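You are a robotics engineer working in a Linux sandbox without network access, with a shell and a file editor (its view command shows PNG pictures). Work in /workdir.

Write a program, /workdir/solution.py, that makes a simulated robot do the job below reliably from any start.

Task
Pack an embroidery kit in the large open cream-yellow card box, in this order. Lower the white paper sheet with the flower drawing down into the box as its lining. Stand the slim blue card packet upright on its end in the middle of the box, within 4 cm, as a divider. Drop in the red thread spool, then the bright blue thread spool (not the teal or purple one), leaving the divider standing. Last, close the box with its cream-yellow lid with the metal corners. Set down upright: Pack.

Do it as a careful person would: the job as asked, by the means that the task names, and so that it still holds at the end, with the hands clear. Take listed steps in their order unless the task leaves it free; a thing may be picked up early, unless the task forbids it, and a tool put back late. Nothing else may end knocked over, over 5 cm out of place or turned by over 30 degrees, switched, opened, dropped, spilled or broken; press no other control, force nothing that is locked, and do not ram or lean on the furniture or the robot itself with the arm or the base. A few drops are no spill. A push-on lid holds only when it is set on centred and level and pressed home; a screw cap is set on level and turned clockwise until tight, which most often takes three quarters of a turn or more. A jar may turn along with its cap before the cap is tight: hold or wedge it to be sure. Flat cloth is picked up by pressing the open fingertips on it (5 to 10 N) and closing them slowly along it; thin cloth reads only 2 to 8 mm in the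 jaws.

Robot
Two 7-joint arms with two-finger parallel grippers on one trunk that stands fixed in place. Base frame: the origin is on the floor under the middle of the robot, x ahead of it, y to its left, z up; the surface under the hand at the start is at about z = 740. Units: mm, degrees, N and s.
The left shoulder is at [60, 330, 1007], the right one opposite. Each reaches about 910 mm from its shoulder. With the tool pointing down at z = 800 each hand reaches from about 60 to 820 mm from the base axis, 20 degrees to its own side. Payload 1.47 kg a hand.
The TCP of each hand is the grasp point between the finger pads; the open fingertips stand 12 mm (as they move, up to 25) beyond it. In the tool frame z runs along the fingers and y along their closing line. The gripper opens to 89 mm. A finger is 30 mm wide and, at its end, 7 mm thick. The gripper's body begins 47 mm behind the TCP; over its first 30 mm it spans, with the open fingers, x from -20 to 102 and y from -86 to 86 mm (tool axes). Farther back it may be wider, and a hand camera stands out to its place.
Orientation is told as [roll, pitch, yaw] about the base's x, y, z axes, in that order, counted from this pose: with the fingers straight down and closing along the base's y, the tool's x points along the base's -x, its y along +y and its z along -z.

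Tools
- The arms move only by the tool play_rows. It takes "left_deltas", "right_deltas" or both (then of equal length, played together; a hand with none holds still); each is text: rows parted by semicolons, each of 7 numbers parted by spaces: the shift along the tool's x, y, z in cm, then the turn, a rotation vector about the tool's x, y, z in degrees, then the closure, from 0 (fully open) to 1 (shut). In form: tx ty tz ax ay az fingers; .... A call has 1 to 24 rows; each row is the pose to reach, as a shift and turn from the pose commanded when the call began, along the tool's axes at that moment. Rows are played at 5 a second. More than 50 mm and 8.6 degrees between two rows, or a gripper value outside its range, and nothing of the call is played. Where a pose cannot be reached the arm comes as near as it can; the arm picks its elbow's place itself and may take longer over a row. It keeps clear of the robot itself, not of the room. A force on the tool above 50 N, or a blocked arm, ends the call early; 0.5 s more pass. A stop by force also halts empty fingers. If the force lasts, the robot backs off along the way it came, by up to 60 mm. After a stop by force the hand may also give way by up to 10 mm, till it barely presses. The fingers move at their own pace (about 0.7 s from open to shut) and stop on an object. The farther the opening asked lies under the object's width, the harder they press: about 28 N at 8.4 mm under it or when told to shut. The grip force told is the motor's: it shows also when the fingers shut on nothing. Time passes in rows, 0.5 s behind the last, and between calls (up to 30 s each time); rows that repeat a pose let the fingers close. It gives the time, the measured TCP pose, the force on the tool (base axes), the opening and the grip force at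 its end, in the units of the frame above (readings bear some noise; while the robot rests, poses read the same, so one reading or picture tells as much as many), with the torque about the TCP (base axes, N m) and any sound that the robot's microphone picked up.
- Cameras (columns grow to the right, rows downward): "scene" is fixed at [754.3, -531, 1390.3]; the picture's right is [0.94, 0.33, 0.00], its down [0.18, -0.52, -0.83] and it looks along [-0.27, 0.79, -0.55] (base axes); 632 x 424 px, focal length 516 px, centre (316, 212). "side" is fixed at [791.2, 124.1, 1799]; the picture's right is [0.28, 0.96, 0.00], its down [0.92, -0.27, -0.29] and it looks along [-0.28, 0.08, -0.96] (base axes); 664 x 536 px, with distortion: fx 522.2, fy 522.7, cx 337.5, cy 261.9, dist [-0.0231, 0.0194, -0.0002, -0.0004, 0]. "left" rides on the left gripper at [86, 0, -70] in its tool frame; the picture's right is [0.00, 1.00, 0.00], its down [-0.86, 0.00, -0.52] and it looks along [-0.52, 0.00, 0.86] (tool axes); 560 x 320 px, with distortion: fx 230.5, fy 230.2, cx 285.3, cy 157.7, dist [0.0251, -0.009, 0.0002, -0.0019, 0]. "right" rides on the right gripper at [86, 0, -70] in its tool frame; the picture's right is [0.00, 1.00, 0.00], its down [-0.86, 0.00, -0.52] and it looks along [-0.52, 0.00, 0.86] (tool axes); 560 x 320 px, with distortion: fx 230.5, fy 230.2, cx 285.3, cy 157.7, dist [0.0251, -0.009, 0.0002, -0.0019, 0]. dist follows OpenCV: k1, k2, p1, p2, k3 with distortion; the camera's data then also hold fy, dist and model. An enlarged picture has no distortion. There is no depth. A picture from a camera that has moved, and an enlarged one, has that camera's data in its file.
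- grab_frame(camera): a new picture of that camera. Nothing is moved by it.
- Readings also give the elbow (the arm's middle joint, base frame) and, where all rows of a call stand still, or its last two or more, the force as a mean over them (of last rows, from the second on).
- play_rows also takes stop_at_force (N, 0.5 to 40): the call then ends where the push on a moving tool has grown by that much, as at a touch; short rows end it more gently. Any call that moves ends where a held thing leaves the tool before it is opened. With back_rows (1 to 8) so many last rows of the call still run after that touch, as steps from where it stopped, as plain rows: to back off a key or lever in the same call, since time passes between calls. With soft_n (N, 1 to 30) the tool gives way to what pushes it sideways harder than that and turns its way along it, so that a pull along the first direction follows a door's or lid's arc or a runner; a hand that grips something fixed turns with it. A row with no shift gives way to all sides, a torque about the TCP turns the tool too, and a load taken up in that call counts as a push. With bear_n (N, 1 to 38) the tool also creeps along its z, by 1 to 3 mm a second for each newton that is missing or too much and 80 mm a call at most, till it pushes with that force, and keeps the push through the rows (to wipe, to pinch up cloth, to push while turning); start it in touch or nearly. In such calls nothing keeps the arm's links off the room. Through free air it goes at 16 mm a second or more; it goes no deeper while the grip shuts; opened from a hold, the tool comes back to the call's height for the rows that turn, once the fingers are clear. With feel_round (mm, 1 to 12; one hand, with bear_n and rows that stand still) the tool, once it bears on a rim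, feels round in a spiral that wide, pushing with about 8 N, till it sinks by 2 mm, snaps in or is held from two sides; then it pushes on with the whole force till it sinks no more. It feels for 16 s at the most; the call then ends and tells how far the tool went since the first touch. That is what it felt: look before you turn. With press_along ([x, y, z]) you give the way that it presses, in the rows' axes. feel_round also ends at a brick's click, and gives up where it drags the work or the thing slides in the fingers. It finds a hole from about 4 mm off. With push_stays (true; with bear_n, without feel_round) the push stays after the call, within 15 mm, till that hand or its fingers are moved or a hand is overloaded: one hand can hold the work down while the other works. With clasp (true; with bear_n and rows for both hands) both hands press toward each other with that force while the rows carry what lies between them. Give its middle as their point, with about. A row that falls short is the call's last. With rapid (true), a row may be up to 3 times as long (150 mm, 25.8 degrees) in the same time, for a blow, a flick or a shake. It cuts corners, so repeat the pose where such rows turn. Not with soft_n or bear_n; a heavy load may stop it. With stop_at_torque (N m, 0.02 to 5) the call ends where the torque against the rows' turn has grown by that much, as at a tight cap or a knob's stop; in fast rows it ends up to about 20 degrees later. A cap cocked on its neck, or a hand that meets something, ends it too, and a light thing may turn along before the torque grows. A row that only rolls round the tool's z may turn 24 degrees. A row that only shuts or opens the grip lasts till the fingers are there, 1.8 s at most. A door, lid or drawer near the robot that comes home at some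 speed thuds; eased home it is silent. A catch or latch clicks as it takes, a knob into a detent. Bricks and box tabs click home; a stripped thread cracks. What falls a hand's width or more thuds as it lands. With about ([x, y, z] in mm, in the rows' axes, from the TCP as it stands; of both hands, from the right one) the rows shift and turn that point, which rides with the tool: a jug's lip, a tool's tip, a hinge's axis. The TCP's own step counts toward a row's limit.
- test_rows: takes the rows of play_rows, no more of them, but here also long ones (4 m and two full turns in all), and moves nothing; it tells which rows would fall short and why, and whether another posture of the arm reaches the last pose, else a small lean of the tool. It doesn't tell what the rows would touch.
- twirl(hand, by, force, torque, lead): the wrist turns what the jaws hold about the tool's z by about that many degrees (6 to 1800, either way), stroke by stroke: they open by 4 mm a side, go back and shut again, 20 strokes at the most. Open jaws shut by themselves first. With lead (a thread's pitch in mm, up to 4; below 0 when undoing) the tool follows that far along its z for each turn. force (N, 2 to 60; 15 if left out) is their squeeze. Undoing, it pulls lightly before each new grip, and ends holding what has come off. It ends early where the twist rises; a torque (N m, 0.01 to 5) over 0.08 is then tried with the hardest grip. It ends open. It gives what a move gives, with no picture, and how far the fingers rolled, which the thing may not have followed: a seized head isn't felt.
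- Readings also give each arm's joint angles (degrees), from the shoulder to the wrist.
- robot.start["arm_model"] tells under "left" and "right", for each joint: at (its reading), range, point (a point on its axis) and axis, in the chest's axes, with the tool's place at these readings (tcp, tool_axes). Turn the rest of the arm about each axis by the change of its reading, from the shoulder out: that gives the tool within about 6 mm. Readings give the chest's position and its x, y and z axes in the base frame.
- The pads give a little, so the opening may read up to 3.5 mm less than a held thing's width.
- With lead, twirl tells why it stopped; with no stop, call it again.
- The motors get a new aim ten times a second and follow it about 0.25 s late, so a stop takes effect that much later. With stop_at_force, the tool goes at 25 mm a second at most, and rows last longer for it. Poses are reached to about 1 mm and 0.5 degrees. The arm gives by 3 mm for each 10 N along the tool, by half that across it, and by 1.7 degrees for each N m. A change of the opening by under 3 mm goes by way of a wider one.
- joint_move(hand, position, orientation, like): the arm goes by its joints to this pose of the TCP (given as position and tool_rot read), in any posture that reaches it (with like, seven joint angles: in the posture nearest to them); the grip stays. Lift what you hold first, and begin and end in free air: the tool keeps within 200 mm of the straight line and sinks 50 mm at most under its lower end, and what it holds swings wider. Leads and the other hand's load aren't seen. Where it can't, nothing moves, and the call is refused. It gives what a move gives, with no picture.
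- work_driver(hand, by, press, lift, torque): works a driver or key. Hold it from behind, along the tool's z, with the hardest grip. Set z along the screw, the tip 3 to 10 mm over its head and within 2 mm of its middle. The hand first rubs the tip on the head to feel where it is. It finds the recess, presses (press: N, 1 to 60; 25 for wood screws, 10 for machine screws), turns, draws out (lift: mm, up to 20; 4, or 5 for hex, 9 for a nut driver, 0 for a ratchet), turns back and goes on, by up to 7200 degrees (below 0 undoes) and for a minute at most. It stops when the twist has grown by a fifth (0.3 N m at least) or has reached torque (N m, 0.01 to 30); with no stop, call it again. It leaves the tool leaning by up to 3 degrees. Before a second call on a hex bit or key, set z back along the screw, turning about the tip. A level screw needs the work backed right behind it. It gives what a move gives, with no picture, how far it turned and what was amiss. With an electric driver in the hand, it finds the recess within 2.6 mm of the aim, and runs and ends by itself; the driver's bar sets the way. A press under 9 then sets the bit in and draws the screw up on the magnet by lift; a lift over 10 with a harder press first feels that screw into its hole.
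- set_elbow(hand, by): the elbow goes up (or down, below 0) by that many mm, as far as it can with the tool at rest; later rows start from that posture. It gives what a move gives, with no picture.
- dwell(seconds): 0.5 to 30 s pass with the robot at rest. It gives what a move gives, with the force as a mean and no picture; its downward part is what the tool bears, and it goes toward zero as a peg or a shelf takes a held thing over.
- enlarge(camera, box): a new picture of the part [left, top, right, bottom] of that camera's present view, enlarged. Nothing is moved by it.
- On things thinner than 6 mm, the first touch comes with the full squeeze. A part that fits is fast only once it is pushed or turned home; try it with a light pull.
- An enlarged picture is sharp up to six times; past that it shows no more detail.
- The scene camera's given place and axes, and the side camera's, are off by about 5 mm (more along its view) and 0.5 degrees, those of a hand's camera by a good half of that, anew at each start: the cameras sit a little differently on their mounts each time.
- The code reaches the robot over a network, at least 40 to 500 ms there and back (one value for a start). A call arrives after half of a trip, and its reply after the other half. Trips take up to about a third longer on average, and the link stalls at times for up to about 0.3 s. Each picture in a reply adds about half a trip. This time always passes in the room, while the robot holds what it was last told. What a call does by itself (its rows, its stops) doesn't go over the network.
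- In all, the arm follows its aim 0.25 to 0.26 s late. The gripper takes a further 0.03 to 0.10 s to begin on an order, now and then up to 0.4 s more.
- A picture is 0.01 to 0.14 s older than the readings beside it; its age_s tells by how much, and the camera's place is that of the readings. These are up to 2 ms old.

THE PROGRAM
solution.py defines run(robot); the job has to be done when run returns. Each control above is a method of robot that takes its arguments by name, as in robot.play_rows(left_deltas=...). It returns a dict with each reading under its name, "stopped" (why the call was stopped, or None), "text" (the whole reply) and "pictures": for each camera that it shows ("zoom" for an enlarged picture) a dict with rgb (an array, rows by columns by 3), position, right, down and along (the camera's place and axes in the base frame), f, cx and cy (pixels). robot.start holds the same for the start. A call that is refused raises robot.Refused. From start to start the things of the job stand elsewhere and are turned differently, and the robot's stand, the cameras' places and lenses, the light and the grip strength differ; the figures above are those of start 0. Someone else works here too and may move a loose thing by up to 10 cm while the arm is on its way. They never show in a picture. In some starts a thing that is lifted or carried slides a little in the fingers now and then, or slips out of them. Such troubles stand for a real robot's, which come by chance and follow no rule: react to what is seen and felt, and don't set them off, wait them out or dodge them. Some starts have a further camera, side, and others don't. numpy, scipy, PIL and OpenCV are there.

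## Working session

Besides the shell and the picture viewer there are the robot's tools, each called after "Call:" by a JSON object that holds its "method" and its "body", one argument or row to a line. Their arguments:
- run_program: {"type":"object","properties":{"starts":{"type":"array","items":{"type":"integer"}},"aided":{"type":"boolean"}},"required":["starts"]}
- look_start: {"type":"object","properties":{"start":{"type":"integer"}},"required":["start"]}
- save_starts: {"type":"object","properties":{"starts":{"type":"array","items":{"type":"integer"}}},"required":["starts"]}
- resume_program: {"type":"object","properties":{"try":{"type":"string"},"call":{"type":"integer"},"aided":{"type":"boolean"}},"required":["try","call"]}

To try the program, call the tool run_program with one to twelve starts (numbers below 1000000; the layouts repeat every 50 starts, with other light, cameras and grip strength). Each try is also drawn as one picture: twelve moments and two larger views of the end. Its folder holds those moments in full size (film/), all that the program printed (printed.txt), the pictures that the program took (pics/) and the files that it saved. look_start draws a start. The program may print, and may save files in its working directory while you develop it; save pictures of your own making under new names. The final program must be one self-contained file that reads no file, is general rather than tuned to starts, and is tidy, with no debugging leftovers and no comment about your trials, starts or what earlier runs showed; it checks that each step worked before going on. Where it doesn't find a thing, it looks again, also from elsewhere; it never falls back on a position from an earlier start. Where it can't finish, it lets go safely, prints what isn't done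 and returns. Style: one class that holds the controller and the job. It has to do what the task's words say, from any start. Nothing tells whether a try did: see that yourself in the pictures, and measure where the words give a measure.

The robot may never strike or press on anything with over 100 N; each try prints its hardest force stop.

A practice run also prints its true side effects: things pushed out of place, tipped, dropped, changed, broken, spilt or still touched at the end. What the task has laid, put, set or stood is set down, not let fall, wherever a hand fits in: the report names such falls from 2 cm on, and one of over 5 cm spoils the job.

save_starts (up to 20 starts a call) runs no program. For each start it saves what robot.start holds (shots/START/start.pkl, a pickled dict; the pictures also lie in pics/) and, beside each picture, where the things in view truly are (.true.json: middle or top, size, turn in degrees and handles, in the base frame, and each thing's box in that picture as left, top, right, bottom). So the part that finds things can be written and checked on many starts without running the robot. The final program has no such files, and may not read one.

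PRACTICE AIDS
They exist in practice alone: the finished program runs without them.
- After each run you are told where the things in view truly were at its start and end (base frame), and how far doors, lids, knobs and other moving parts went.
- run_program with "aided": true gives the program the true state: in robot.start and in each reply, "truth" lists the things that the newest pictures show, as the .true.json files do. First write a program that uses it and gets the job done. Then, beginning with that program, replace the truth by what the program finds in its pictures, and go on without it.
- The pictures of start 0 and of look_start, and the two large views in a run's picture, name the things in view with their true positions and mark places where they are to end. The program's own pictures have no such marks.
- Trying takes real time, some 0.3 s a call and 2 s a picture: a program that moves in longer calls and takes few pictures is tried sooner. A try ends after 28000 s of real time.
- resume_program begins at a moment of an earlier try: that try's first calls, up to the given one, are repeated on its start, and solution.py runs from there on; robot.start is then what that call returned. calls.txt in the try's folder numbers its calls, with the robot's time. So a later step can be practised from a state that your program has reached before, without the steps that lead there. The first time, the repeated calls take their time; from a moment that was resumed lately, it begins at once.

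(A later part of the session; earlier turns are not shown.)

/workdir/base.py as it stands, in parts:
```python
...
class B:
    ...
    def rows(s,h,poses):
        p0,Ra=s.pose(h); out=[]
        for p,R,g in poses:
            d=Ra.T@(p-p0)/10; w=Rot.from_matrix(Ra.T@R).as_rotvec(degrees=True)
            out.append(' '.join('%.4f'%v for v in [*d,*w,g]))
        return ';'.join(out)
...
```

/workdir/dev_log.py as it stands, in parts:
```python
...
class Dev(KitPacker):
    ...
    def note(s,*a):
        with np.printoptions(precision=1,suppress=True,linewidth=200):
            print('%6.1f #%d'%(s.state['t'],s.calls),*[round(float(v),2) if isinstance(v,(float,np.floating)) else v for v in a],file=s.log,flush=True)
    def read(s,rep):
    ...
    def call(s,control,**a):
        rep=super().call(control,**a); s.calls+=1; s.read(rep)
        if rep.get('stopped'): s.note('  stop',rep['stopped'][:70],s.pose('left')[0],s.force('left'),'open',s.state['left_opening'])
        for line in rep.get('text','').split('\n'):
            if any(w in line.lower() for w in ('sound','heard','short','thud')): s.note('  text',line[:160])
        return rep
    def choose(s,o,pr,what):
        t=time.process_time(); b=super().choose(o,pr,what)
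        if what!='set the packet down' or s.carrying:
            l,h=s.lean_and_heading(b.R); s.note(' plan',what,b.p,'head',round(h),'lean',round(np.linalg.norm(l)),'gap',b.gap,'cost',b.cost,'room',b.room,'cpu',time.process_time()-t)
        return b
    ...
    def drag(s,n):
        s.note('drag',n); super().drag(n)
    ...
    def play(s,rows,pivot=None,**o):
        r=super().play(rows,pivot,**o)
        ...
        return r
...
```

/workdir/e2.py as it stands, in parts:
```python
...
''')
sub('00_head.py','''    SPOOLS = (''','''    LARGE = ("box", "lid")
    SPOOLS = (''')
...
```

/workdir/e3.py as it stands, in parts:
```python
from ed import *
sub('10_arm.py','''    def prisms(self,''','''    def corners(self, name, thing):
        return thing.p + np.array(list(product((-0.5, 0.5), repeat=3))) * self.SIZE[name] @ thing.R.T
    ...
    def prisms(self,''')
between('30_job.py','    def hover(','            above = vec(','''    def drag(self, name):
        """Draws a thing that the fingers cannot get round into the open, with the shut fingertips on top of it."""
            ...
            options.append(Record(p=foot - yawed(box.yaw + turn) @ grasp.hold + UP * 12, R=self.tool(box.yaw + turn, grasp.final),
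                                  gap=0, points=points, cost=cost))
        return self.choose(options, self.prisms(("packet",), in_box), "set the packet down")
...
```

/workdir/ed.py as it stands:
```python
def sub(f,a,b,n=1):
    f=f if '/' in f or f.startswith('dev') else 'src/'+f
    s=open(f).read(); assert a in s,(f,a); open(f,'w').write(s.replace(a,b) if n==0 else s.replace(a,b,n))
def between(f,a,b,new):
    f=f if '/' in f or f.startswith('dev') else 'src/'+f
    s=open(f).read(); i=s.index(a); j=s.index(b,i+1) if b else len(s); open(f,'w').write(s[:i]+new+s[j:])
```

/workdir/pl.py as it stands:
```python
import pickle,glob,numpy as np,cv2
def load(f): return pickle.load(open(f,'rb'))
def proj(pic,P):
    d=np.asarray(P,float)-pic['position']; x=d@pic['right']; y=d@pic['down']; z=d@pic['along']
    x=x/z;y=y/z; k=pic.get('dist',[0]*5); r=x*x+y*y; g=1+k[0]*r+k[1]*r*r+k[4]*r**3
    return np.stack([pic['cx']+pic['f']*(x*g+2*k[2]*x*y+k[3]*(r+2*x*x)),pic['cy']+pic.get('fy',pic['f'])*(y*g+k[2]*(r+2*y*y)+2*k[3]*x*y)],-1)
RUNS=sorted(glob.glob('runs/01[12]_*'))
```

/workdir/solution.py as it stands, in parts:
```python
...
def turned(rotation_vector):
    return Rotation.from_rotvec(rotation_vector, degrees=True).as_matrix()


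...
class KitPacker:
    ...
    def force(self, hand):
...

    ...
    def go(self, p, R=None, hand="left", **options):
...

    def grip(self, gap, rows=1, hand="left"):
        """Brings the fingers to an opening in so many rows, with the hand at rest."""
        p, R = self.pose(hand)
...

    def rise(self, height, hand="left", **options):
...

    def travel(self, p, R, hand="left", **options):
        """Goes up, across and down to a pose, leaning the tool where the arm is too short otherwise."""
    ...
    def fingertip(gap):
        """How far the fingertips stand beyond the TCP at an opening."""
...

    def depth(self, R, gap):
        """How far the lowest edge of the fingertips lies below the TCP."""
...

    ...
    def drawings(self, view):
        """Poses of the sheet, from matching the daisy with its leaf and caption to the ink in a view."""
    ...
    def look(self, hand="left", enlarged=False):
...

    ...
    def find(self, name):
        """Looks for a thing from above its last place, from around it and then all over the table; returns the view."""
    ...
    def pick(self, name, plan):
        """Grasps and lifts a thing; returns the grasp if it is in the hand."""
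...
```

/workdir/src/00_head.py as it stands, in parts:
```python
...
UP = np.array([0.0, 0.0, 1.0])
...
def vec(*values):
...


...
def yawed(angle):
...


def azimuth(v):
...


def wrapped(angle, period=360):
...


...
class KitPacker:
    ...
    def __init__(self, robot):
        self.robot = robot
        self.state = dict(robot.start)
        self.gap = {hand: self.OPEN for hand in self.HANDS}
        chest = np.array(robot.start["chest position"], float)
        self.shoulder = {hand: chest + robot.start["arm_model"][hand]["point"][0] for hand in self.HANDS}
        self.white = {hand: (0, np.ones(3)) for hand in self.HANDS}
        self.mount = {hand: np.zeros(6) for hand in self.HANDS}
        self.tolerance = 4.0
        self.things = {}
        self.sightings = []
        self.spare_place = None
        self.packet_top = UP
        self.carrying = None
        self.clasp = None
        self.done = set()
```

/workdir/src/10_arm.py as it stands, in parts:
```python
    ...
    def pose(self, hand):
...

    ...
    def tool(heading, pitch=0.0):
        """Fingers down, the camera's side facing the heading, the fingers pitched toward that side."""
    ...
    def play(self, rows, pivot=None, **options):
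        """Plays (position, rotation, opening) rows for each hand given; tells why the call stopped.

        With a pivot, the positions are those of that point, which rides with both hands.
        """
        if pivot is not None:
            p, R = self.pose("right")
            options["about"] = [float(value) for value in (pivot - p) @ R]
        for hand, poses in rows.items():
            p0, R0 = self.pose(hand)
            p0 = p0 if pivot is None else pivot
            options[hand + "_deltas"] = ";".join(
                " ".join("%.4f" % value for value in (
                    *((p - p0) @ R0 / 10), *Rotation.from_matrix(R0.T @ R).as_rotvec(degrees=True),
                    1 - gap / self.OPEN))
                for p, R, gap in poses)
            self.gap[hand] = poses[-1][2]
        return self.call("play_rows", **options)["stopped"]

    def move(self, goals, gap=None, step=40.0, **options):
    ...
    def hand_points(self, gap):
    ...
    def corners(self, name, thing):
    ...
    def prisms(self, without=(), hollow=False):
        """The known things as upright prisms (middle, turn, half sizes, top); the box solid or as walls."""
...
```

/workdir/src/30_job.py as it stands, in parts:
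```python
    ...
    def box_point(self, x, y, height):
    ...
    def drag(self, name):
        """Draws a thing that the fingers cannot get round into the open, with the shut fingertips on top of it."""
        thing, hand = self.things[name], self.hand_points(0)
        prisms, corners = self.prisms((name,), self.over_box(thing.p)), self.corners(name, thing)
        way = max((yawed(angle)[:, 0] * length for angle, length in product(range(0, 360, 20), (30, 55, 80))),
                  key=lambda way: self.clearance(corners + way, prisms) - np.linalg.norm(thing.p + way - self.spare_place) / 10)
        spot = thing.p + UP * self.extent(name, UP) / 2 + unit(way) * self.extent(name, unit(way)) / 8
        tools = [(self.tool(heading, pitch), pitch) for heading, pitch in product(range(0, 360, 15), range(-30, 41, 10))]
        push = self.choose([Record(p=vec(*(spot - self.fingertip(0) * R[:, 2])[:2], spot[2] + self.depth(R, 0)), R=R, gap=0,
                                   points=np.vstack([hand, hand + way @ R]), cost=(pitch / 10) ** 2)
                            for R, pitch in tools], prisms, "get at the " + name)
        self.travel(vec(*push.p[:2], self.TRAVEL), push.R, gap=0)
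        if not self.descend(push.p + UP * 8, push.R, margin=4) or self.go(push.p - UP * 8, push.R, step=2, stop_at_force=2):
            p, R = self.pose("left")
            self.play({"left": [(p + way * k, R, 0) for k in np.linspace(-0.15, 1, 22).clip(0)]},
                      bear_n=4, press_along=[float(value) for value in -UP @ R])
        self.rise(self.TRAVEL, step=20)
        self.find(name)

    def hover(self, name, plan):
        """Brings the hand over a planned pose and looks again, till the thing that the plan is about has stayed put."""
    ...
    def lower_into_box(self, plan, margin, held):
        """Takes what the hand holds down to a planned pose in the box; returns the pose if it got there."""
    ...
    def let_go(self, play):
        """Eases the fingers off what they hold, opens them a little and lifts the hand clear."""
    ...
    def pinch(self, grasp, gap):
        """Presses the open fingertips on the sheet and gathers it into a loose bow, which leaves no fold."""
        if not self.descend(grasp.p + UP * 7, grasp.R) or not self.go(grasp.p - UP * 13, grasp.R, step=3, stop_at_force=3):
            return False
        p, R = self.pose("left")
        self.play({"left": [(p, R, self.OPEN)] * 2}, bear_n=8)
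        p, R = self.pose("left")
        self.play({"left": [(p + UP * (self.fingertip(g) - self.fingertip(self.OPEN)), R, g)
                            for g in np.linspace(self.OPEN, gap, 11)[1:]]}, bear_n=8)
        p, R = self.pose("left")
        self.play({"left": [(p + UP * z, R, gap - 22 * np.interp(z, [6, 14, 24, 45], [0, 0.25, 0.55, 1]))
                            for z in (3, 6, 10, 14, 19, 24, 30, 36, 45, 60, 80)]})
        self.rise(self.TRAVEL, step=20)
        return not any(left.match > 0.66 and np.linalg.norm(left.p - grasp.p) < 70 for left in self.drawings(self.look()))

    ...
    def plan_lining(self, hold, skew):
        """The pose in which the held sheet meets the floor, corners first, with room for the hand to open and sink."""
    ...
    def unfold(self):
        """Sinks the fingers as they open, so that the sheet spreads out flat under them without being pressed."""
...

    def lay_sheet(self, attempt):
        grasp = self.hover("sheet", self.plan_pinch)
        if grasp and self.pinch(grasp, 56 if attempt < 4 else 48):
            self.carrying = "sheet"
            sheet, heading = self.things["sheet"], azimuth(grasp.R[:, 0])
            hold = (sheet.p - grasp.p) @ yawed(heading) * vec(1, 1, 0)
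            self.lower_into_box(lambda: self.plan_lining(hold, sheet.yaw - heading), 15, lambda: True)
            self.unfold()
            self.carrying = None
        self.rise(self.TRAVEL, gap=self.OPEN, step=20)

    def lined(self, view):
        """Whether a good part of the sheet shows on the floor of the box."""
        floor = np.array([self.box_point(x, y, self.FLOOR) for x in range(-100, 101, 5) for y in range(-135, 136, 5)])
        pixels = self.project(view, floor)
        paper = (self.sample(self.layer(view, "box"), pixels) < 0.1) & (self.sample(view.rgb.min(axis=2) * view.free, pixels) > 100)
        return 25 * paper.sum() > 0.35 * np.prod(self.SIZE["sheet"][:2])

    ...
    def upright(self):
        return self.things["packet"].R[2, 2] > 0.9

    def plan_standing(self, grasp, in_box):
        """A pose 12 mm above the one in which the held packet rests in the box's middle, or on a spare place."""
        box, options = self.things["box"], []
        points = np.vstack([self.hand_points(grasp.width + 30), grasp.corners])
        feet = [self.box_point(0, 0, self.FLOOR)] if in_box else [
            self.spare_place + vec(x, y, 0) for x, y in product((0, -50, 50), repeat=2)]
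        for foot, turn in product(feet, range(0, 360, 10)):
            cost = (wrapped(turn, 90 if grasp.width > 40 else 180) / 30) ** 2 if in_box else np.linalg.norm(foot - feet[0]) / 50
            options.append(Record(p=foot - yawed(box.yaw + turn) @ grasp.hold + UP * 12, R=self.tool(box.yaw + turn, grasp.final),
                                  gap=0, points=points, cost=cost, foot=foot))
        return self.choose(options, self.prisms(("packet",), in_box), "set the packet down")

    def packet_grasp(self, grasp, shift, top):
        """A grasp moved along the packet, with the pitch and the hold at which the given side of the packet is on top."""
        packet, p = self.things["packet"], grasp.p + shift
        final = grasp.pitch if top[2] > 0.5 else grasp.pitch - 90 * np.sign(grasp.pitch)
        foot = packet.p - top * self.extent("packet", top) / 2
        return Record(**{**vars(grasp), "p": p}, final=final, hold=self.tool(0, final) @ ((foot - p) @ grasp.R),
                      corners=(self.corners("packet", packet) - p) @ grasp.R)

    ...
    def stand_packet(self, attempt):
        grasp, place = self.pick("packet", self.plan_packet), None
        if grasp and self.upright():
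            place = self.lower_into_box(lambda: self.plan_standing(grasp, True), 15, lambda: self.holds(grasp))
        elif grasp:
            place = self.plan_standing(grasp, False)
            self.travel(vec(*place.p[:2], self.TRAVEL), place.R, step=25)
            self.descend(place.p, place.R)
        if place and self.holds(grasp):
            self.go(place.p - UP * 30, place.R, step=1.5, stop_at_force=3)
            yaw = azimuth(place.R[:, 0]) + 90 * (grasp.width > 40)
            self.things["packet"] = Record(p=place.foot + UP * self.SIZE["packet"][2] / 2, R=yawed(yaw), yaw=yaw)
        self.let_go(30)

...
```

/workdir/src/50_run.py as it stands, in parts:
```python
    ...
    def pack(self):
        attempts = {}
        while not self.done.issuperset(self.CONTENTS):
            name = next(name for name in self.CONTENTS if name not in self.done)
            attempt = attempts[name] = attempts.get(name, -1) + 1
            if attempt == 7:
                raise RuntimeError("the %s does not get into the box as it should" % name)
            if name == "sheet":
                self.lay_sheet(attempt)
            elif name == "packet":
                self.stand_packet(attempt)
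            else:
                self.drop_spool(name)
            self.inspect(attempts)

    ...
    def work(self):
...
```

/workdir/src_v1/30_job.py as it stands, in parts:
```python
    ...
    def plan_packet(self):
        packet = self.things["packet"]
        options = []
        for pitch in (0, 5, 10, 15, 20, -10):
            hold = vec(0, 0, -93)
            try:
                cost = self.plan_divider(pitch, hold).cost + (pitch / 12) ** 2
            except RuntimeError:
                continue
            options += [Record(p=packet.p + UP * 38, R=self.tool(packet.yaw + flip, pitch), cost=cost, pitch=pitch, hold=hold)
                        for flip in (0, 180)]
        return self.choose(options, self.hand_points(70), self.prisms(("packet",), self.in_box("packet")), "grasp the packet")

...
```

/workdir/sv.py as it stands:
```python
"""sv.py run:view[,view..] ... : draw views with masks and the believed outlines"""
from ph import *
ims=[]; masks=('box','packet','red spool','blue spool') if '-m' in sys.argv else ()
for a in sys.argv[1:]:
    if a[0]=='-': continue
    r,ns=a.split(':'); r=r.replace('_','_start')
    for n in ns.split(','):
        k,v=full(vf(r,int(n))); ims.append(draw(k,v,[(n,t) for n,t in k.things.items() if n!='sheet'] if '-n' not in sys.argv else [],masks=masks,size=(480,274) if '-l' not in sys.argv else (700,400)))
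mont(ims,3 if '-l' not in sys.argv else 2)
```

```bash
cd /workdir; python - <<'E'
from ed import *
between('30_job.py','    def plan_standing(','    def packet_grasp(','''    def plan_standing(self, grasp, in_box):
        """A pose 12 mm above the one in which the held packet rests in the box's middle, or on a spare place.

        A packet that stays lying is turned so that its top is easy to get at.
        """
        box, options = self.things["box"], []
        points = np.vstack([self.hand_points(grasp.width + 30), grasp.corners])
        feet = [self.box_point(0, 0, self.FLOOR)] if in_box else [
            self.spare_place + vec(x, y, 0) for x, y in product((0, -50, 50), repeat=2)]
        handy = yawed(azimuth(self.spare_place - self.shoulder["left"]) + 150)[:, 0]
        for foot, turn in product(feet, range(0, 360, 10)):
            R = self.tool(box.yaw + turn, grasp.final)
            cost = ((wrapped(turn, 90 if grasp.width > 40 else 180) / 30) ** 2 if in_box
                    else np.linalg.norm(foot - feet[0]) / 50 - 12 * (R @ grasp.top) @ handy)
            options.append(Record(p=foot - yawed(box.yaw + turn) @ grasp.hold + UP * 12, R=R, gap=0, points=points,
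                                  cost=cost, foot=foot))
        return self.choose(options, self.prisms(("packet",), in_box), "set the packet down")

''')
sub('30_job.py','''                      corners=(self.corners("packet", packet) - p) @ grasp.R)''','''                      corners=(self.corners("packet", packet) - p) @ grasp.R, top=self.packet_top @ grasp.R)''')
sub('30_job.py','''            yaw = azimuth(place.R[:, 0]) + 90 * (grasp.width > 40)
            self.things["packet"] = Record(p=place.foot + UP * self.SIZE["packet"][2] / 2, R=yawed(yaw), yaw=yaw)''','''            (p, R), packet = self.pose("left"), self.things["packet"]
            self.things["packet"] = Record(p=p + R @ grasp.corners.mean(axis=0), R=R @ grasp.R.T @ packet.R,
                                           yaw=packet.yaw + azimuth(R[:, 1]) - azimuth(grasp.R[:, 1]))''')
sub('30_job.py','''gap=0, points=points,
                                  cost=cost, foot=foot))''','''gap=0, points=points, cost=cost))''')
E
grep -n -A16 "def stand_packet" src/30_job.py
```

```text
235:    def stand_packet(self, attempt):
236-        grasp, place = self.pick("packet", self.plan_packet), None
237-        if grasp and self.upright():
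238-            place = self.lower_into_box(lambda: self.plan_standing(grasp, True), 15, lambda: self.holds(grasp))
239-        elif grasp:
240-            place = self.plan_standing(grasp, False)
241-            self.travel(vec(*place.p[:2], self.TRAVEL), place.R, step=25)
242-            self.descend(place.p, place.R)
243-        if place and self.holds(grasp):
244-            self.go(place.p - UP * 30, place.R, step=1.5, stop_at_force=3)
245-            (p, R), packet = self.pose("left"), self.things["packet"]
246-            self.things["packet"] = Record(p=p + R @ grasp.corners.mean(axis=0), R=R @ grasp.R.T @ packet.R,
247-                                           yaw=packet.yaw + azimuth(R[:, 1]) - azimuth(grasp.R[:, 1]))
248-        self.let_go(30)
249-
250-    # ------------------------------------------------------------------ the spools
251-
```

```bash
cd /workdir; python - <<'E'
from ed import *
between('30_job.py','            (p, R), packet = self.pose("left")','        self.let_go(30)','''            packet = self.things["packet"]
            self.things["packet"] = Record(
                p=place.p + place.R @ grasp.corners.mean(axis=0) - UP * 12, R=place.R @ grasp.R.T @ packet.R,
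                yaw=packet.yaw + azimuth(place.R[:, 1]) - azimuth(grasp.R[:, 1]))
''')
sub('30_job.py','return self.things["packet"].R[2, 2] > 0.9','return abs(self.things["packet"].R[2, 2]) > 0.9')
E
grep -v "^ *$" runs/036_start30/calls.txt | sed -n 70,76p | cut -c1-330
```

```text
70 151.6 s play_rows
71 157.2 s play_rows
72 159.3 s play_rows
73 161.4 s play_rows
74 166.5 s play_rows
75 169.4 s play_rows
76 172.6 s play_rows
```

```bash
cd /workdir; python - <<'E' > x10.py
from pl import load
import numpy as np,glob
S=load('shots/0/start.pkl'); d=load(glob.glob('runs/036_start30/v12*')[0])
print('AM=',{h:{'point':[[float(x) for x in S['arm_model'][h]['point'][0]]]} for h in ('left','right')})
print('TH=',{n:(list(map(float,t['p'])),float(t['yaw'])) for n,t in d['things'].items()})
print('''
def run(robot):
    st=dict(robot.start); st.setdefault('arm_model',AM); st.setdefault('chest position',[0,0,1007])
    class W:
        start=st; Refused=robot.Refused
        def __getattr__(s,n): return getattr(robot,n)
    d=Dev(W()); np.set_printoptions(precision=1,suppress=True); d.tolerance=2
    d.things={n:Record(p=vec(*p),yaw=y,R=yawed(y)) for n,(p,y) in TH.items()}; d.things['packet'].R=d.things['packet'].R@turned([90,0,0]); d.spare_place=d.things['sheet'].p
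    d.find=lambda n:None; play=d.play
    for N in (2,8,15):
        def pl(rows,pivot=None,**o):
            if 'bear_n' in o:
                o['bear_n']=N; p0=d.pose('left')[0]; q0=d.truth['packet'].p; r=play(rows,pivot,**o)
                print(N,'asked',rows['left'][-1][0]-p0,'tcp',d.pose('left')[0]-p0,'packet',d.truth['packet'].p-q0,'f',d.force('left'),'from',p0-q0,r); return r
            return play(rows,pivot,**o)
        d.play=pl; d.drag('packet'); T=d.truth['packet']; d.things['packet']=Record(p=T.p,yaw=T.yaw,R=yawed(T.yaw)@turned([90,0,0]))
''')
E
cat src/*.py dev_log.py x10.py > solution.py
```

```text
(no output)
```

Call:
{"method": "resume_program", "body": {
  "try": "runs/036_start30",
  "call": 67,
  "aided": true
}}

```text
start 30: the program ran to its end; ended at 192 s after 20 calls; force stops 0; side effects: bead pack tipped; bead pack was dropped, not set down; picture: runs/038_start30/film.png
truly, at the start (base frame, mm): pattern sheet middle [430.0, 200.0, 740.0]; cream storage box middle [690.0, 120.0, 802.0], turned 0.0 degrees; bead pack middle [545.0, 195.0, 795.0], turned 89.0 degrees; cream storage box top [690.0, 120.0, 744.0], turned 0.0 degrees; thread spool middle [400.0, 350.0, 755.0], turned -105.0 degrees; thread spool middle [400.0, 430.0, 755.0], turned -105.0 degrees; cream storage box lid middle [380.0, -100.0, 835.0], turned 0.0 degrees; archive box lid middle [380.0, -100.0, 806.0], turned 0.0 degrees; archive box middle [380.0, -100.0, 778.0], turned 0.0 degrees
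truly, at the end (base frame, mm): pattern sheet middle [427.0, 202.0, 748.0]; cream storage box middle [694.0, 116.0, 802.0], turned 1.0 degrees; bead pack middle [698.0, 178.0, 766.0], turned 84.0 degrees; cream storage box top [694.0, 116.0, 744.0], turned 1.0 degrees; thread spool middle [400.0, 350.0, 755.0], turned -105.0 degrees; thread spool middle [400.0, 430.0, 755.0], turned -105.0 degrees; cream storage box lid middle [380.0, -100.0, 835.0], turned 0.0 degrees; thread spool middle [920.0, 200.0, 768.0], turned -90.0 degrees; bobbin middle [875.0, 255.0, 746.0], turned -90.0 degrees; teal iron dial middle [946.0, 2.0, 830.0], turned to 0.0 degrees (shut 0.0, open 270.0); bobbin middle [865.0, 300.0, 746.0], turned -90.0 degrees; teal iron middle [946.0, 2.0, 824.0], turned 82.0 degrees; thread spool middle [940.0, 255.0, 768.0], turned -90.0 degrees; thread spool middle [925.0, 310.0, 768.0], turned -90.0 degrees; embroidery hoop middle [773.0, 402.0, 744.0], turned 40.0 degrees; teal iron rest middle [945.0, 0.0, 746.0], turned -90.0 degrees
truly, parts that move: teal iron dial turns from 0 (shut) to 270 (open) degrees: 0 at the start, 0 to 0 on the way, 0 at the end
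8 asked [ 61.3 -51.4   0. ] tcp [ 50.9 -42.3 -13.2] packet [ 26. -23.   3.] f [ 1.3 -1.5  3.3] from [ 11.8 -16.9  81.5] None
15 asked [ -9.6 -54.2   0. ] tcp [ -5.8 -53.6 -20. ] packet [ -2. -30.  12.] f [-0.7  2.6 13.4] from [ -2.5 -12.1  36.4] None
```

```bash
cd /workdir; cat > x10.py <<'E'

def run(robot):
    d=Dev(robot); np.set_printoptions(precision=1,suppress=True); d.things=dict(d.truth); d.tolerance=2; d.spare_place=d.things['sheet'].p
    d.recognise=lambda n,v:True; d.look=lambda *a,**k:None
    g=d.pick('packet',d.plan_packet); b=d.things['box']
    R=turned(vec(0,0,0))@d.tool(b.yaw%180-90 if b.yaw%180>45 else 90); R=turned(R[:,0]*20)@R
    d.travel(d.box_point(0,0,900),R); d.grip(70); d.call('dwell',seconds=1); d.rise(990); print(d.truth['packet'].p-b.p,d.truth['packet'].tilt); d.carrying=None
    if d.truth['packet'].p[2]>757: return
    for N,pitch,gap,dirn in ((4,10,0,0),(2,10,0,0),(10,10,0,0),(4,0,0,0),(4,0,0,1),(4,0,25,0),(10,0,25,0),(4,25,0,0),(4,0,60,2)):
        T=d.truth['packet']; rel=(T.p-b.p)*vec(1,1,0); R=d.tool(0,pitch); ax=yawed(0)[:,dirn%2]; way=-30*ax*np.sign(rel@ax+1e-6)
        if dirn==2: 
            R=d.tool(wrapped(T.yaw,180)); 
        spot=T.p+UP*10; p=vec(*(spot-d.fingertip(gap)*R[:,2])[:2],spot[2]+d.depth(R,gap))
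        d.go(p+UP*10,R,gap=gap,step=20); d.go(p-UP*8,R,step=2,stop_at_force=2); p,R=d.pose('left')
        d.play({"left": [(p + way * k, R, gap) for k in np.linspace(-0.15, 1, 22).clip(0)]},bear_n=N, press_along=[float(value) for value in -UP @ R])
        print(N,pitch,gap,dirn,'tcp',d.pose('left')[0]-p,'packet',d.truth['packet'].p-T.p,'f',d.force('left'),'box',d.truth['box'].p-b.p); d.go(d.pose('left')[0]+UP*30)
E
cat src/*.py dev_log.py x10.py > solution.py
```

```text
(no output)
```

Call:
{"method": "run_program", "body": {
  "starts": [30,24],
  "aided": true
}}

```text
start 30: the program ran to its end; ended at 28 s after 12 calls; force stops 0; side effects: bead pack was dropped, not set down; bead pack was let fall 6 cm into its place; picture: runs/039_start30/film.png
truly, at the start (base frame, mm): pattern sheet middle [430.0, 200.0, 740.0]; cream storage box middle [690.0, 120.0, 802.0], turned 0.0 degrees; bead pack middle [545.0, 195.0, 795.0], turned 89.0 degrees; cream storage box top [690.0, 120.0, 744.0], turned 0.0 degrees; thread spool middle [400.0, 350.0, 755.0], turned -105.0 degrees; thread spool middle [400.0, 430.0, 755.0], turned -105.0 degrees; cream storage box lid middle [380.0, -100.0, 835.0], turned 0.0 degrees; archive box lid middle [380.0, -100.0, 806.0], turned 0.0 degrees; archive box middle [380.0, -100.0, 778.0], turned 0.0 degrees
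truly, at the end (base frame, mm): pattern sheet middle [430.0, 200.0, 740.0]; cream storage box middle [690.0, 120.0, 802.0], turned 0.0 degrees; bead pack middle [685.0, 116.0, 799.0], turned 178.0 degrees; cream storage box top [690.0, 120.0, 744.0], turned 0.0 degrees; thread spool middle [400.0, 350.0, 755.0], turned -105.0 degrees; thread spool middle [400.0, 430.0, 755.0], turned -105.0 degrees; cream storage box lid middle [380.0, -100.0, 835.0], turned 0.0 degrees; teal iron dial middle [946.0, 2.0, 830.0], turned to 0.0 degrees (shut 0.0, open 270.0); thread spool middle [920.0, 200.0, 768.0], turned -90.0 degrees; bobbin middle [875.0, 255.0, 746.0], turned -90.0 degrees; teal iron middle [946.0, 2.0, 824.0], turned 82.0 degrees; bobbin middle [865.0, 300.0, 746.0], turned -90.0 degrees; thread spool middle [940.0, 255.0, 768.0], turned -90.0 degrees; archive box lid middle [380.0, -100.0, 806.0], turned 0.0 degrees; teal iron rest middle [945.0, 0.0, 746.0], turned -90.0 degrees; thread spool middle [925.0, 310.0, 768.0], turned -90.0 degrees
truly, parts that move: teal iron dial turns from 0 (shut) to 270 (open) degrees: 0 at the start, 0 to 0 on the way, 0 at the end
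[-5. -4. -3.] 0

start 24: the program ran to its end; ended at 125 s after 50 calls; force stops 0; side effects: bead pack tipped; bead pack was dropped, not set down; bead pack was let fall 6 cm into its place; picture: runs/039_start24/film.png
truly, at the start (base frame, mm): pattern sheet middle [430.0, 250.0, 740.0]; cream storage box middle [690.0, 170.0, 802.0], turned 0.0 degrees; bead pack middle [519.0, 483.0, 795.0], turned -117.0 degrees; cream storage box top [690.0, 170.0, 744.0], turned 0.0 degrees; thread spool middle [400.0, 400.0, 755.0], turned -105.0 degrees; thread spool middle [400.0, 480.0, 755.0], turned -105.0 degrees; cream storage box lid middle [380.0, -50.0, 835.0], turned 0.0 degrees; archive box lid middle [380.0, -50.0, 806.0], turned 0.0 degrees; archive box middle [380.0, -50.0, 778.0], turned 0.0 degrees
truly, at the end (base frame, mm): pattern sheet middle [430.0, 250.0, 740.0]; cream storage box middle [710.0, 156.0, 802.0], turned -2.0 degrees; bead pack middle [683.0, 118.0, 754.0], turned -30.0 degrees; cream storage box top [710.0, 156.0, 744.0], turned -2.0 degrees; thread spool middle [400.0, 400.0, 755.0], turned -105.0 degrees; thread spool middle [400.0, 480.0, 755.0], turned -105.0 degrees; cream storage box lid middle [380.0, -50.0, 835.0], turned 0.0 degrees; teal iron dial middle [946.0, 52.0, 830.0], turned to 0.0 degrees (shut 0.0, open 270.0); teal iron middle [946.0, 52.0, 824.0], turned 82.0 degrees; thread spool middle [920.0, 250.0, 768.0], turned -90.0 degrees; bobbin middle [875.0, 305.0, 746.0], turned -90.0 degrees; teal iron rest middle [945.0, 50.0, 746.0], turned -90.0 degrees; bobbin middle [865.0, 350.0, 746.0], turned -90.0 degrees; thread spool middle [940.0, 305.0, 768.0], turned -90.0 degrees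; archive box lid middle [380.0, -50.0, 806.0], turned 0.0 degrees; thread spool middle [925.0, 360.0, 768.0], turned -90.0 degrees
truly, parts that move: teal iron dial turns from 0 (shut) to 270 (open) degrees: 0 at the start, 0 to 0 on the way, 0 at the end
[-66. -62. -48.] 90
4 10 0 0 tcp [29.7  0.8  0.4] packet [21. -2.  0.] f [-2.2  0.3  5.1] box [14.  0.  0.]
2 10 0 0 tcp [30.8  1.1  2. ] packet [ 6. -1.  0.] f [ 0.1 -0.1  0. ] box [20.  0.  0.]
10 10 0 0 tcp [30.2 -1.6  0.1] packet [25. -2.  0.] f [-2.8 -1.   8.9] box [40.  0.  0.]
4 0 0 0 tcp [30.  -0.6  0.1] packet [29. -1.  0.] f [-1.6 -0.7  3.8] box [41.  0.  0.]
4 0 0 1 tcp [ 1.  27.4 -0.2] packet [ 1. 26.  0.] f [ 0.7 -1.7  3.4] box [41.  0.  0.]
4 0 25 0 tcp [-28.3  -0.1  -0.1] packet [-27.  -1.   0.] f [1.5 1.8 3.3] box [41.  0.  0.]
10 0 25 0 tcp [30.1 -1.  -0.4] packet [18. -2.  0.] f [-4.1  1.  10.4] box [58. -2.  0.]
4 25 0 0 tcp [-29.8  -0.2  -4.4] packet [-41.  -7.   0.] f [2.1 0.6 3.8] box [ 21. -14.   0.]
4 0 60 2 tcp [30.1 -0.3 -0.2] packet [29. -1.  0.] f [-2.8 -0.4  3.4] box [ 20. -14.   0.]
```

```bash
cd /workdir; f(){ grep -v "see box\|File\|~~\|changed by as" | cut -c1-135 | sed 's/  */ /g; s/ cpu.*//'; }; awk '$1>55 && $1<150' runs/036_start24/log.txt | f | head -40; python sv.py -n 036_24:6,7,8,9,10,12
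```

```text
 58.8 #22 TRUE sheet [428.8 248.5 740. ] 0.55 tilt 33.0
 62.4 #23 TRUE sheet [387. 257.5 740. ] 39.17 tilt 9.0
 62.4 #23 stop stopped in row 11 (left hand): the held thing left the tool; the comma [428.2 248.9 839.4] [ 0. 0.4 -1. ] open 33.5
 63.4 #24 stop stopped in row 1 (left hand): the held thing left the tool; the comman [428.5 248.9 840.6] [0.1 0.3 0.6] open 34.3
 63.4 #25 pinch 56 True
 63.4 #25 plan lower the sheet into the box [682.1 168.6 767.9] head 0 lean 7 gap None cost 0.51 room 20.5
 93.4 #38 lined False
 93.4 #38 see sheet [8] [384.7 256.9 740. ] 39 m 0.73 s 1.0 err [-2.3 -0.6 0. 0.2]
 93.4 #38 DONE [] [-22 9 40 91 -8 62 5]
 93.4 #38 plan pinch the sheet [384.7 256.9 753. ] head 39 lean 0 gap 89.0 cost 0.28 room 79.08
 99.8 #41 see sheet [9] [385.4 255.4 740. ] 40 m 0.83 s 1.0 err [-1.6 -2.1 0. 1.1]
 113.1 #46 TRUE sheet [387.8 257.2 740. ] 38.79 tilt 14.0
 116.8 #47 TRUE sheet [392.2 260.8 743. ] 40.07 tilt 40.0
 119.9 #48 TRUE sheet [393.2 262. 805. ] 52.99 tilt 45.0
 122.4 #49 TRUE sheet [393. 264. 951.] 53.13 tilt 45.0
 122.4 #50 pinch 48 True
 122.4 #50 plan lower the sheet into the box [681.7 168.7 767.9] head 0 lean 7 gap None cost 0.51 room 20.5
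 128.2 #51 TRUE sheet [696.2 168. 954. ] 13.47 tilt 48.0
 130.1 #53 TRUE sheet [695.8 169.5 917. ] 12.82 tilt 49.0
 135.7 #54 TRUE sheet [696. 170.5 797. ] 12.89 tilt 49.0
 137.4 #55 TRUE sheet [696.2 167.8 780. ] 13.14 tilt 49.0
 138.7 #56 TRUE sheet [681. 169.8 749. ] 17.98 tilt 42.0
```

View /workdir/m.png

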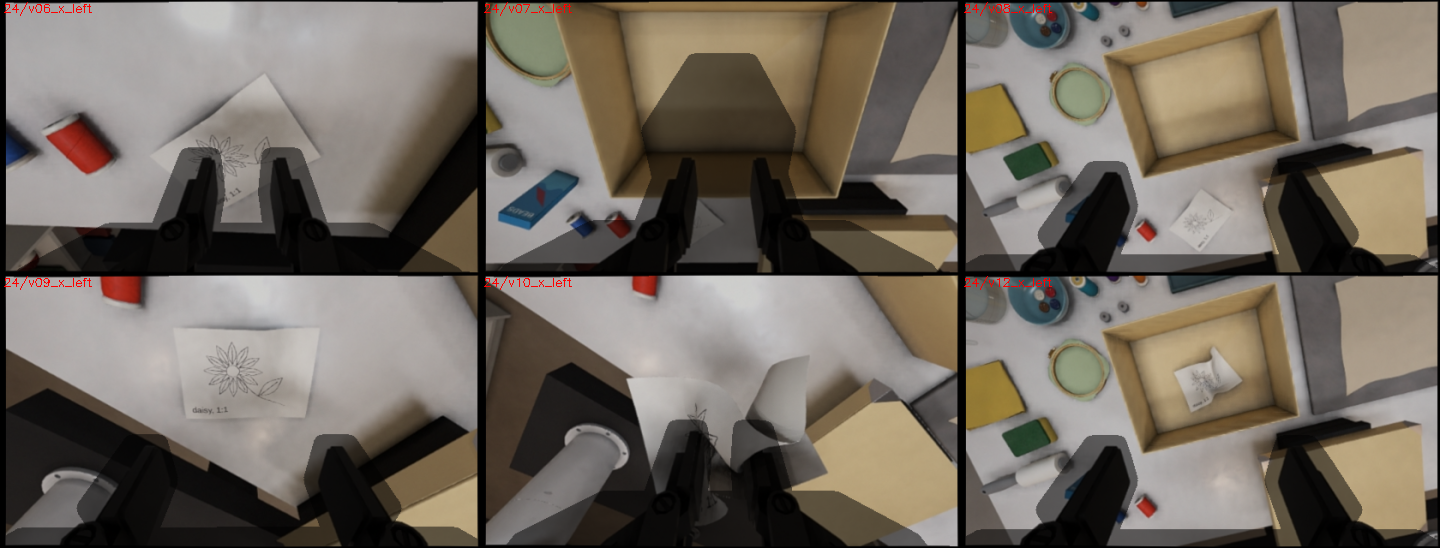

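```bash
cd /workdir; python - <<'E'
import glob,re,collections
D=collections.defaultdict(list)
for f in sorted(glob.glob('runs/*/log.txt')):
    r,s=re.search(r'runs/(\d+)_start(\d+)',f).groups(); L=open(f).read().split('\n'); what=None; ev=[]; n=collections.Counter(); last=-9
    for l in L:
        m=re.search(r'plan (pinch the sheet|grasp the \w+)',l)
        if m: what=m.group(1).split()[-1][0]; n[what]+=1
        if 'left the tool' in l:
            t=float(l.split()[0])
            if t-last>4: ev.append(what or '?')
            last=t
    if n: D[int(s)].append('%s:%s'%(''.join(k*min(v,1) for k,v in n.items()),''.join(ev).upper()))
for s in sorted(D): print(s,' '.join(D[s]))
E
```

```text
Traceback (most recent call last):
  File "<stdin>", line 9, in <module>
ValueError: could not convert string to float: 'stopped'
```

```bash
cd /workdir; cat > sl.py <<'E'
import glob,re,collections
D=collections.defaultdict(list)
for f in sorted(glob.glob('runs/*/log.txt')):
    r,s=re.search(r'runs/(\d+)_start(\d+)',f).groups(); L=open(f).read().split('\n'); what=None; ev=[]; n=collections.Counter(); last=-9
    for l in L:
        m=re.search(r'plan (pinch the sheet|grasp the \w+)',l)
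        if m: what=m.group(1).split()[-1][0]; n[what]+=1
        if 'left the tool' in l and re.match(r' *[\d.]+ #',l):
            t=float(l.split()[0])
            if t-last>4: ev.append(what or '?')
            last=t
    if 'p' in n or ev: D[int(s)].append('%d%s'%(int(r),''.join(ev).upper()))
print('; '.join('%d: %s'%(s,' '.join(D[s])) for s in sorted(D)))
E
python sl.py
```

```text
0: 11 20PB 22? 23?; 1: 12 20 28? 32S; 2: 12 19P; 3: 12 25P; 4: 25; 5: 12 20; 6: 25; 7: 12 20 32S; 8: 25; 9: 11 20; 10: 12 25; 11: 25; 12: 25; 13: 25P; 14: 12 19; 15: 25; 16: 25; 17: 25B; 18: 12 28? 30PP; 19: 30; 20: 11 20B; 21: 30; 22: 30; 23: 12 20B 22? 23? 24?; 24: 30 35 36S 39; 25: 30B; 26: 30 35 36; 27: 30; 28: 30PP; 29: 30; 30: 19 36SP 39; 31: 30P; 32: 30; 33: 12 35; 34: 35 36PPPP; 35: 35PP; 36: 35; 37: 35 36; 38: 11 35PP 36P; 39: 12 20
```

```bash
cd /workdir; for r in 025_start17 030_start25 020_start20; do echo == $r; grep -B2 -A2 "left the tool" runs/$r/log.txt | cut -c1-170 | sed 's/  */ /g'; done; for r in 032_start1 032_start7; do echo == $r; grep -B1 "left the tool" runs/$r/log.txt | cut -c1-170 | sed 's/  */ /g' | head -3; done
```

```text
== 025_start17
 314.6 #136 carry [678.5 189.4 834.7] sq 21.76 [-2.3 -1.1 12. ] d 348.36 [19 9 9] [-16 19 -10] 65.2 65.5
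 314.6 #136 nest (-1, 9) True
 316.3 #137 stop stopped in row 4 (right hand): the held thing left the tool; the comma [683.2 364. 862. ] [-0.3 2.4 0.2] open 63.6
 329.6 #143 see lid [25] [677.8 189.7 851. ] -1 m 0.79 s 0.67 err [-0.2 0.7 0. -0.3] cpu 0.09
== 030_start25
 398.3 #177 TRUE lid [635. 190. 851.] 85.0 tilt 0
 398.3 #177 TRUE red spool [735. 180. 759.] 24 tilt 90
 398.3 #177 stop stopped in row 4 (right hand): the held thing left the tool; the comma [648.7 329. 863.5] [ 0.4 0.6 -0.1] open 63.9
 411.0 #183 see lid [37] [636.7 189.4 851. ] 85 m 0.82 s 0.6 err [ 1.7 -0.6 0. 0.1] cpu 0.08
== 020_start20
 296.3 #142 carry [755.3 160.9 834.6] sq 21.91 [-2.8 -1.9 12.3] d 350.4
 296.3 #142 nest (-1, 9) True
 298.9 #144 stop stopped in row 3 (left hand): the held thing left the tool; the comman [660.1 320.6 857. ] [0.4 2.4 1.4] open 62.9
 311.6 #150 see lid [27] [758.1 160.9 851. ] 13 m 0.87 s 0.66 err [ 0.1 -1.1 0. 0.4] cpu 0.07
== 032_start1
 135.6 #61 TRUE sheet [737.5 182.2 744. ] 82.49 tilt 45.0
 135.6 #61 stop stopped in row 3 (left hand): the held thing left the tool; the comman [720.2 127.7 991.3] [-1. -1.3 0.7] open 33.5
== 032_start7
 75.9 #35 TRUE sheet [732. 178.2 740. ] 0.83 tilt 34.0
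 75.9 #35 stop stopped in row 10 (left hand): the held thing left the tool; the comma [727.3 170. 795.4] [ 0.3 0.8 -0.5] open 33.9
```

```bash
cd /workdir; python - <<'E'
from ed import *
sub('10_arm.py','''        return self.call("play_rows", **options)["stopped"]
''','''        stopped = self.call("play_rows", **options)["stopped"]
        self.slipped |= "left the tool" in (stopped or "")
        return stopped
''')
sub('00_head.py','''        self.carrying = None
''','''        self.carrying = None
        self.slipped = False
''')
sub('30_job.py','''        return not any(left.match > 0.66 and np.linalg.norm(left.p - grasp.p) < 70 for left in self.drawings(self.look()))''',
'''        return not self.slipped and not any(
            left.match > 0.66 and np.linalg.norm(left.p - grasp.p) < 70 for left in self.drawings(self.look()))''')
between('30_job.py','    def lay_sheet(','    def lined(','''    def lay_sheet(self, attempt):
        self.slipped = False
        grasp = self.hover("sheet", self.plan_pinch)
        if grasp and self.pinch(grasp, 56 if attempt < 5 else 50):
            self.carrying = "sheet"
            sheet, heading = self.things["sheet"], azimuth(grasp.R[:, 0])
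            hold = (sheet.p - grasp.p) @ yawed(heading) * vec(1, 1, 0)
            if self.lower_into_box(lambda: self.plan_lining(hold, sheet.yaw - heading), 15, lambda: not self.slipped):
                self.unfold()
            self.carrying = None
        self.grip(self.OPEN)
        self.rise(self.TRAVEL, step=20)

''')
sub('30_job.py','cost=(pitch / 10) ** 2)\n                            for R, pitch in tools]','cost=abs(pitch) * 1.5)\n                            for R, pitch in tools]')
sub('30_job.py','''        self.rise(self.TRAVEL, step=20)
        self.find(name)
''','''        self.rise(self.TRAVEL, step=20)
        self.find("box")
        self.find(name)
''')
sub('50_run.py','attempt == 7','attempt == 12')
E
cat > x11.py <<'E'

class Fault(Dev):
    CONTENTS=('sheet',); drops=0
    def pinch(s,g,gap):
        ok=super().pinch(g,gap); print('held %s h%d'%(ok,s.truth['sheet'].tilt),end='; ')
        if ok and s.drops<3:
            s.drops+=1; rng=np.random.default_rng(int(s.truth['box'].p.sum()+s.truth['packet'].p.sum())+s.drops); p,R=s.pose('left')
            k=rng.uniform(0,0.15); q=p+(s.box_point(0,0,990)-p)*k; q[2]=rng.uniform(830,990); s.go(q); s.grip(89); s.call('dwell',seconds=1.5); s.rise(990)
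            t=s.truth['sheet']; C=np.array(s.raw['sheet']['corners']); print('fell %d'%q[2],np.round(t.p-g.p).astype(int),'h%d'%t.tilt,'up' if np.cross(C[1]-C[0],C[3]-C[0])[2]>0 else 'DOWN',end='; '); return False
        return ok
    def survey(s):
        s.CONTENTS=('sheet','packet','red spool','blue spool'); super().survey(); s.CONTENTS=('sheet',)
    def close_box(s): print('end',s.truth['sheet'].p-s.truth['box'].p,'h',s.truth['sheet'].tilt)
def run(robot):
    d=Fault(robot)
    try: d.work()
    except Exception as e:
        d.note(traceback.format_exc()); print('CRASH',repr(e))
E
cat src/*.py dev_log.py x11.py > solution.py; python -c "import solution"
```

```text
(no output)
```

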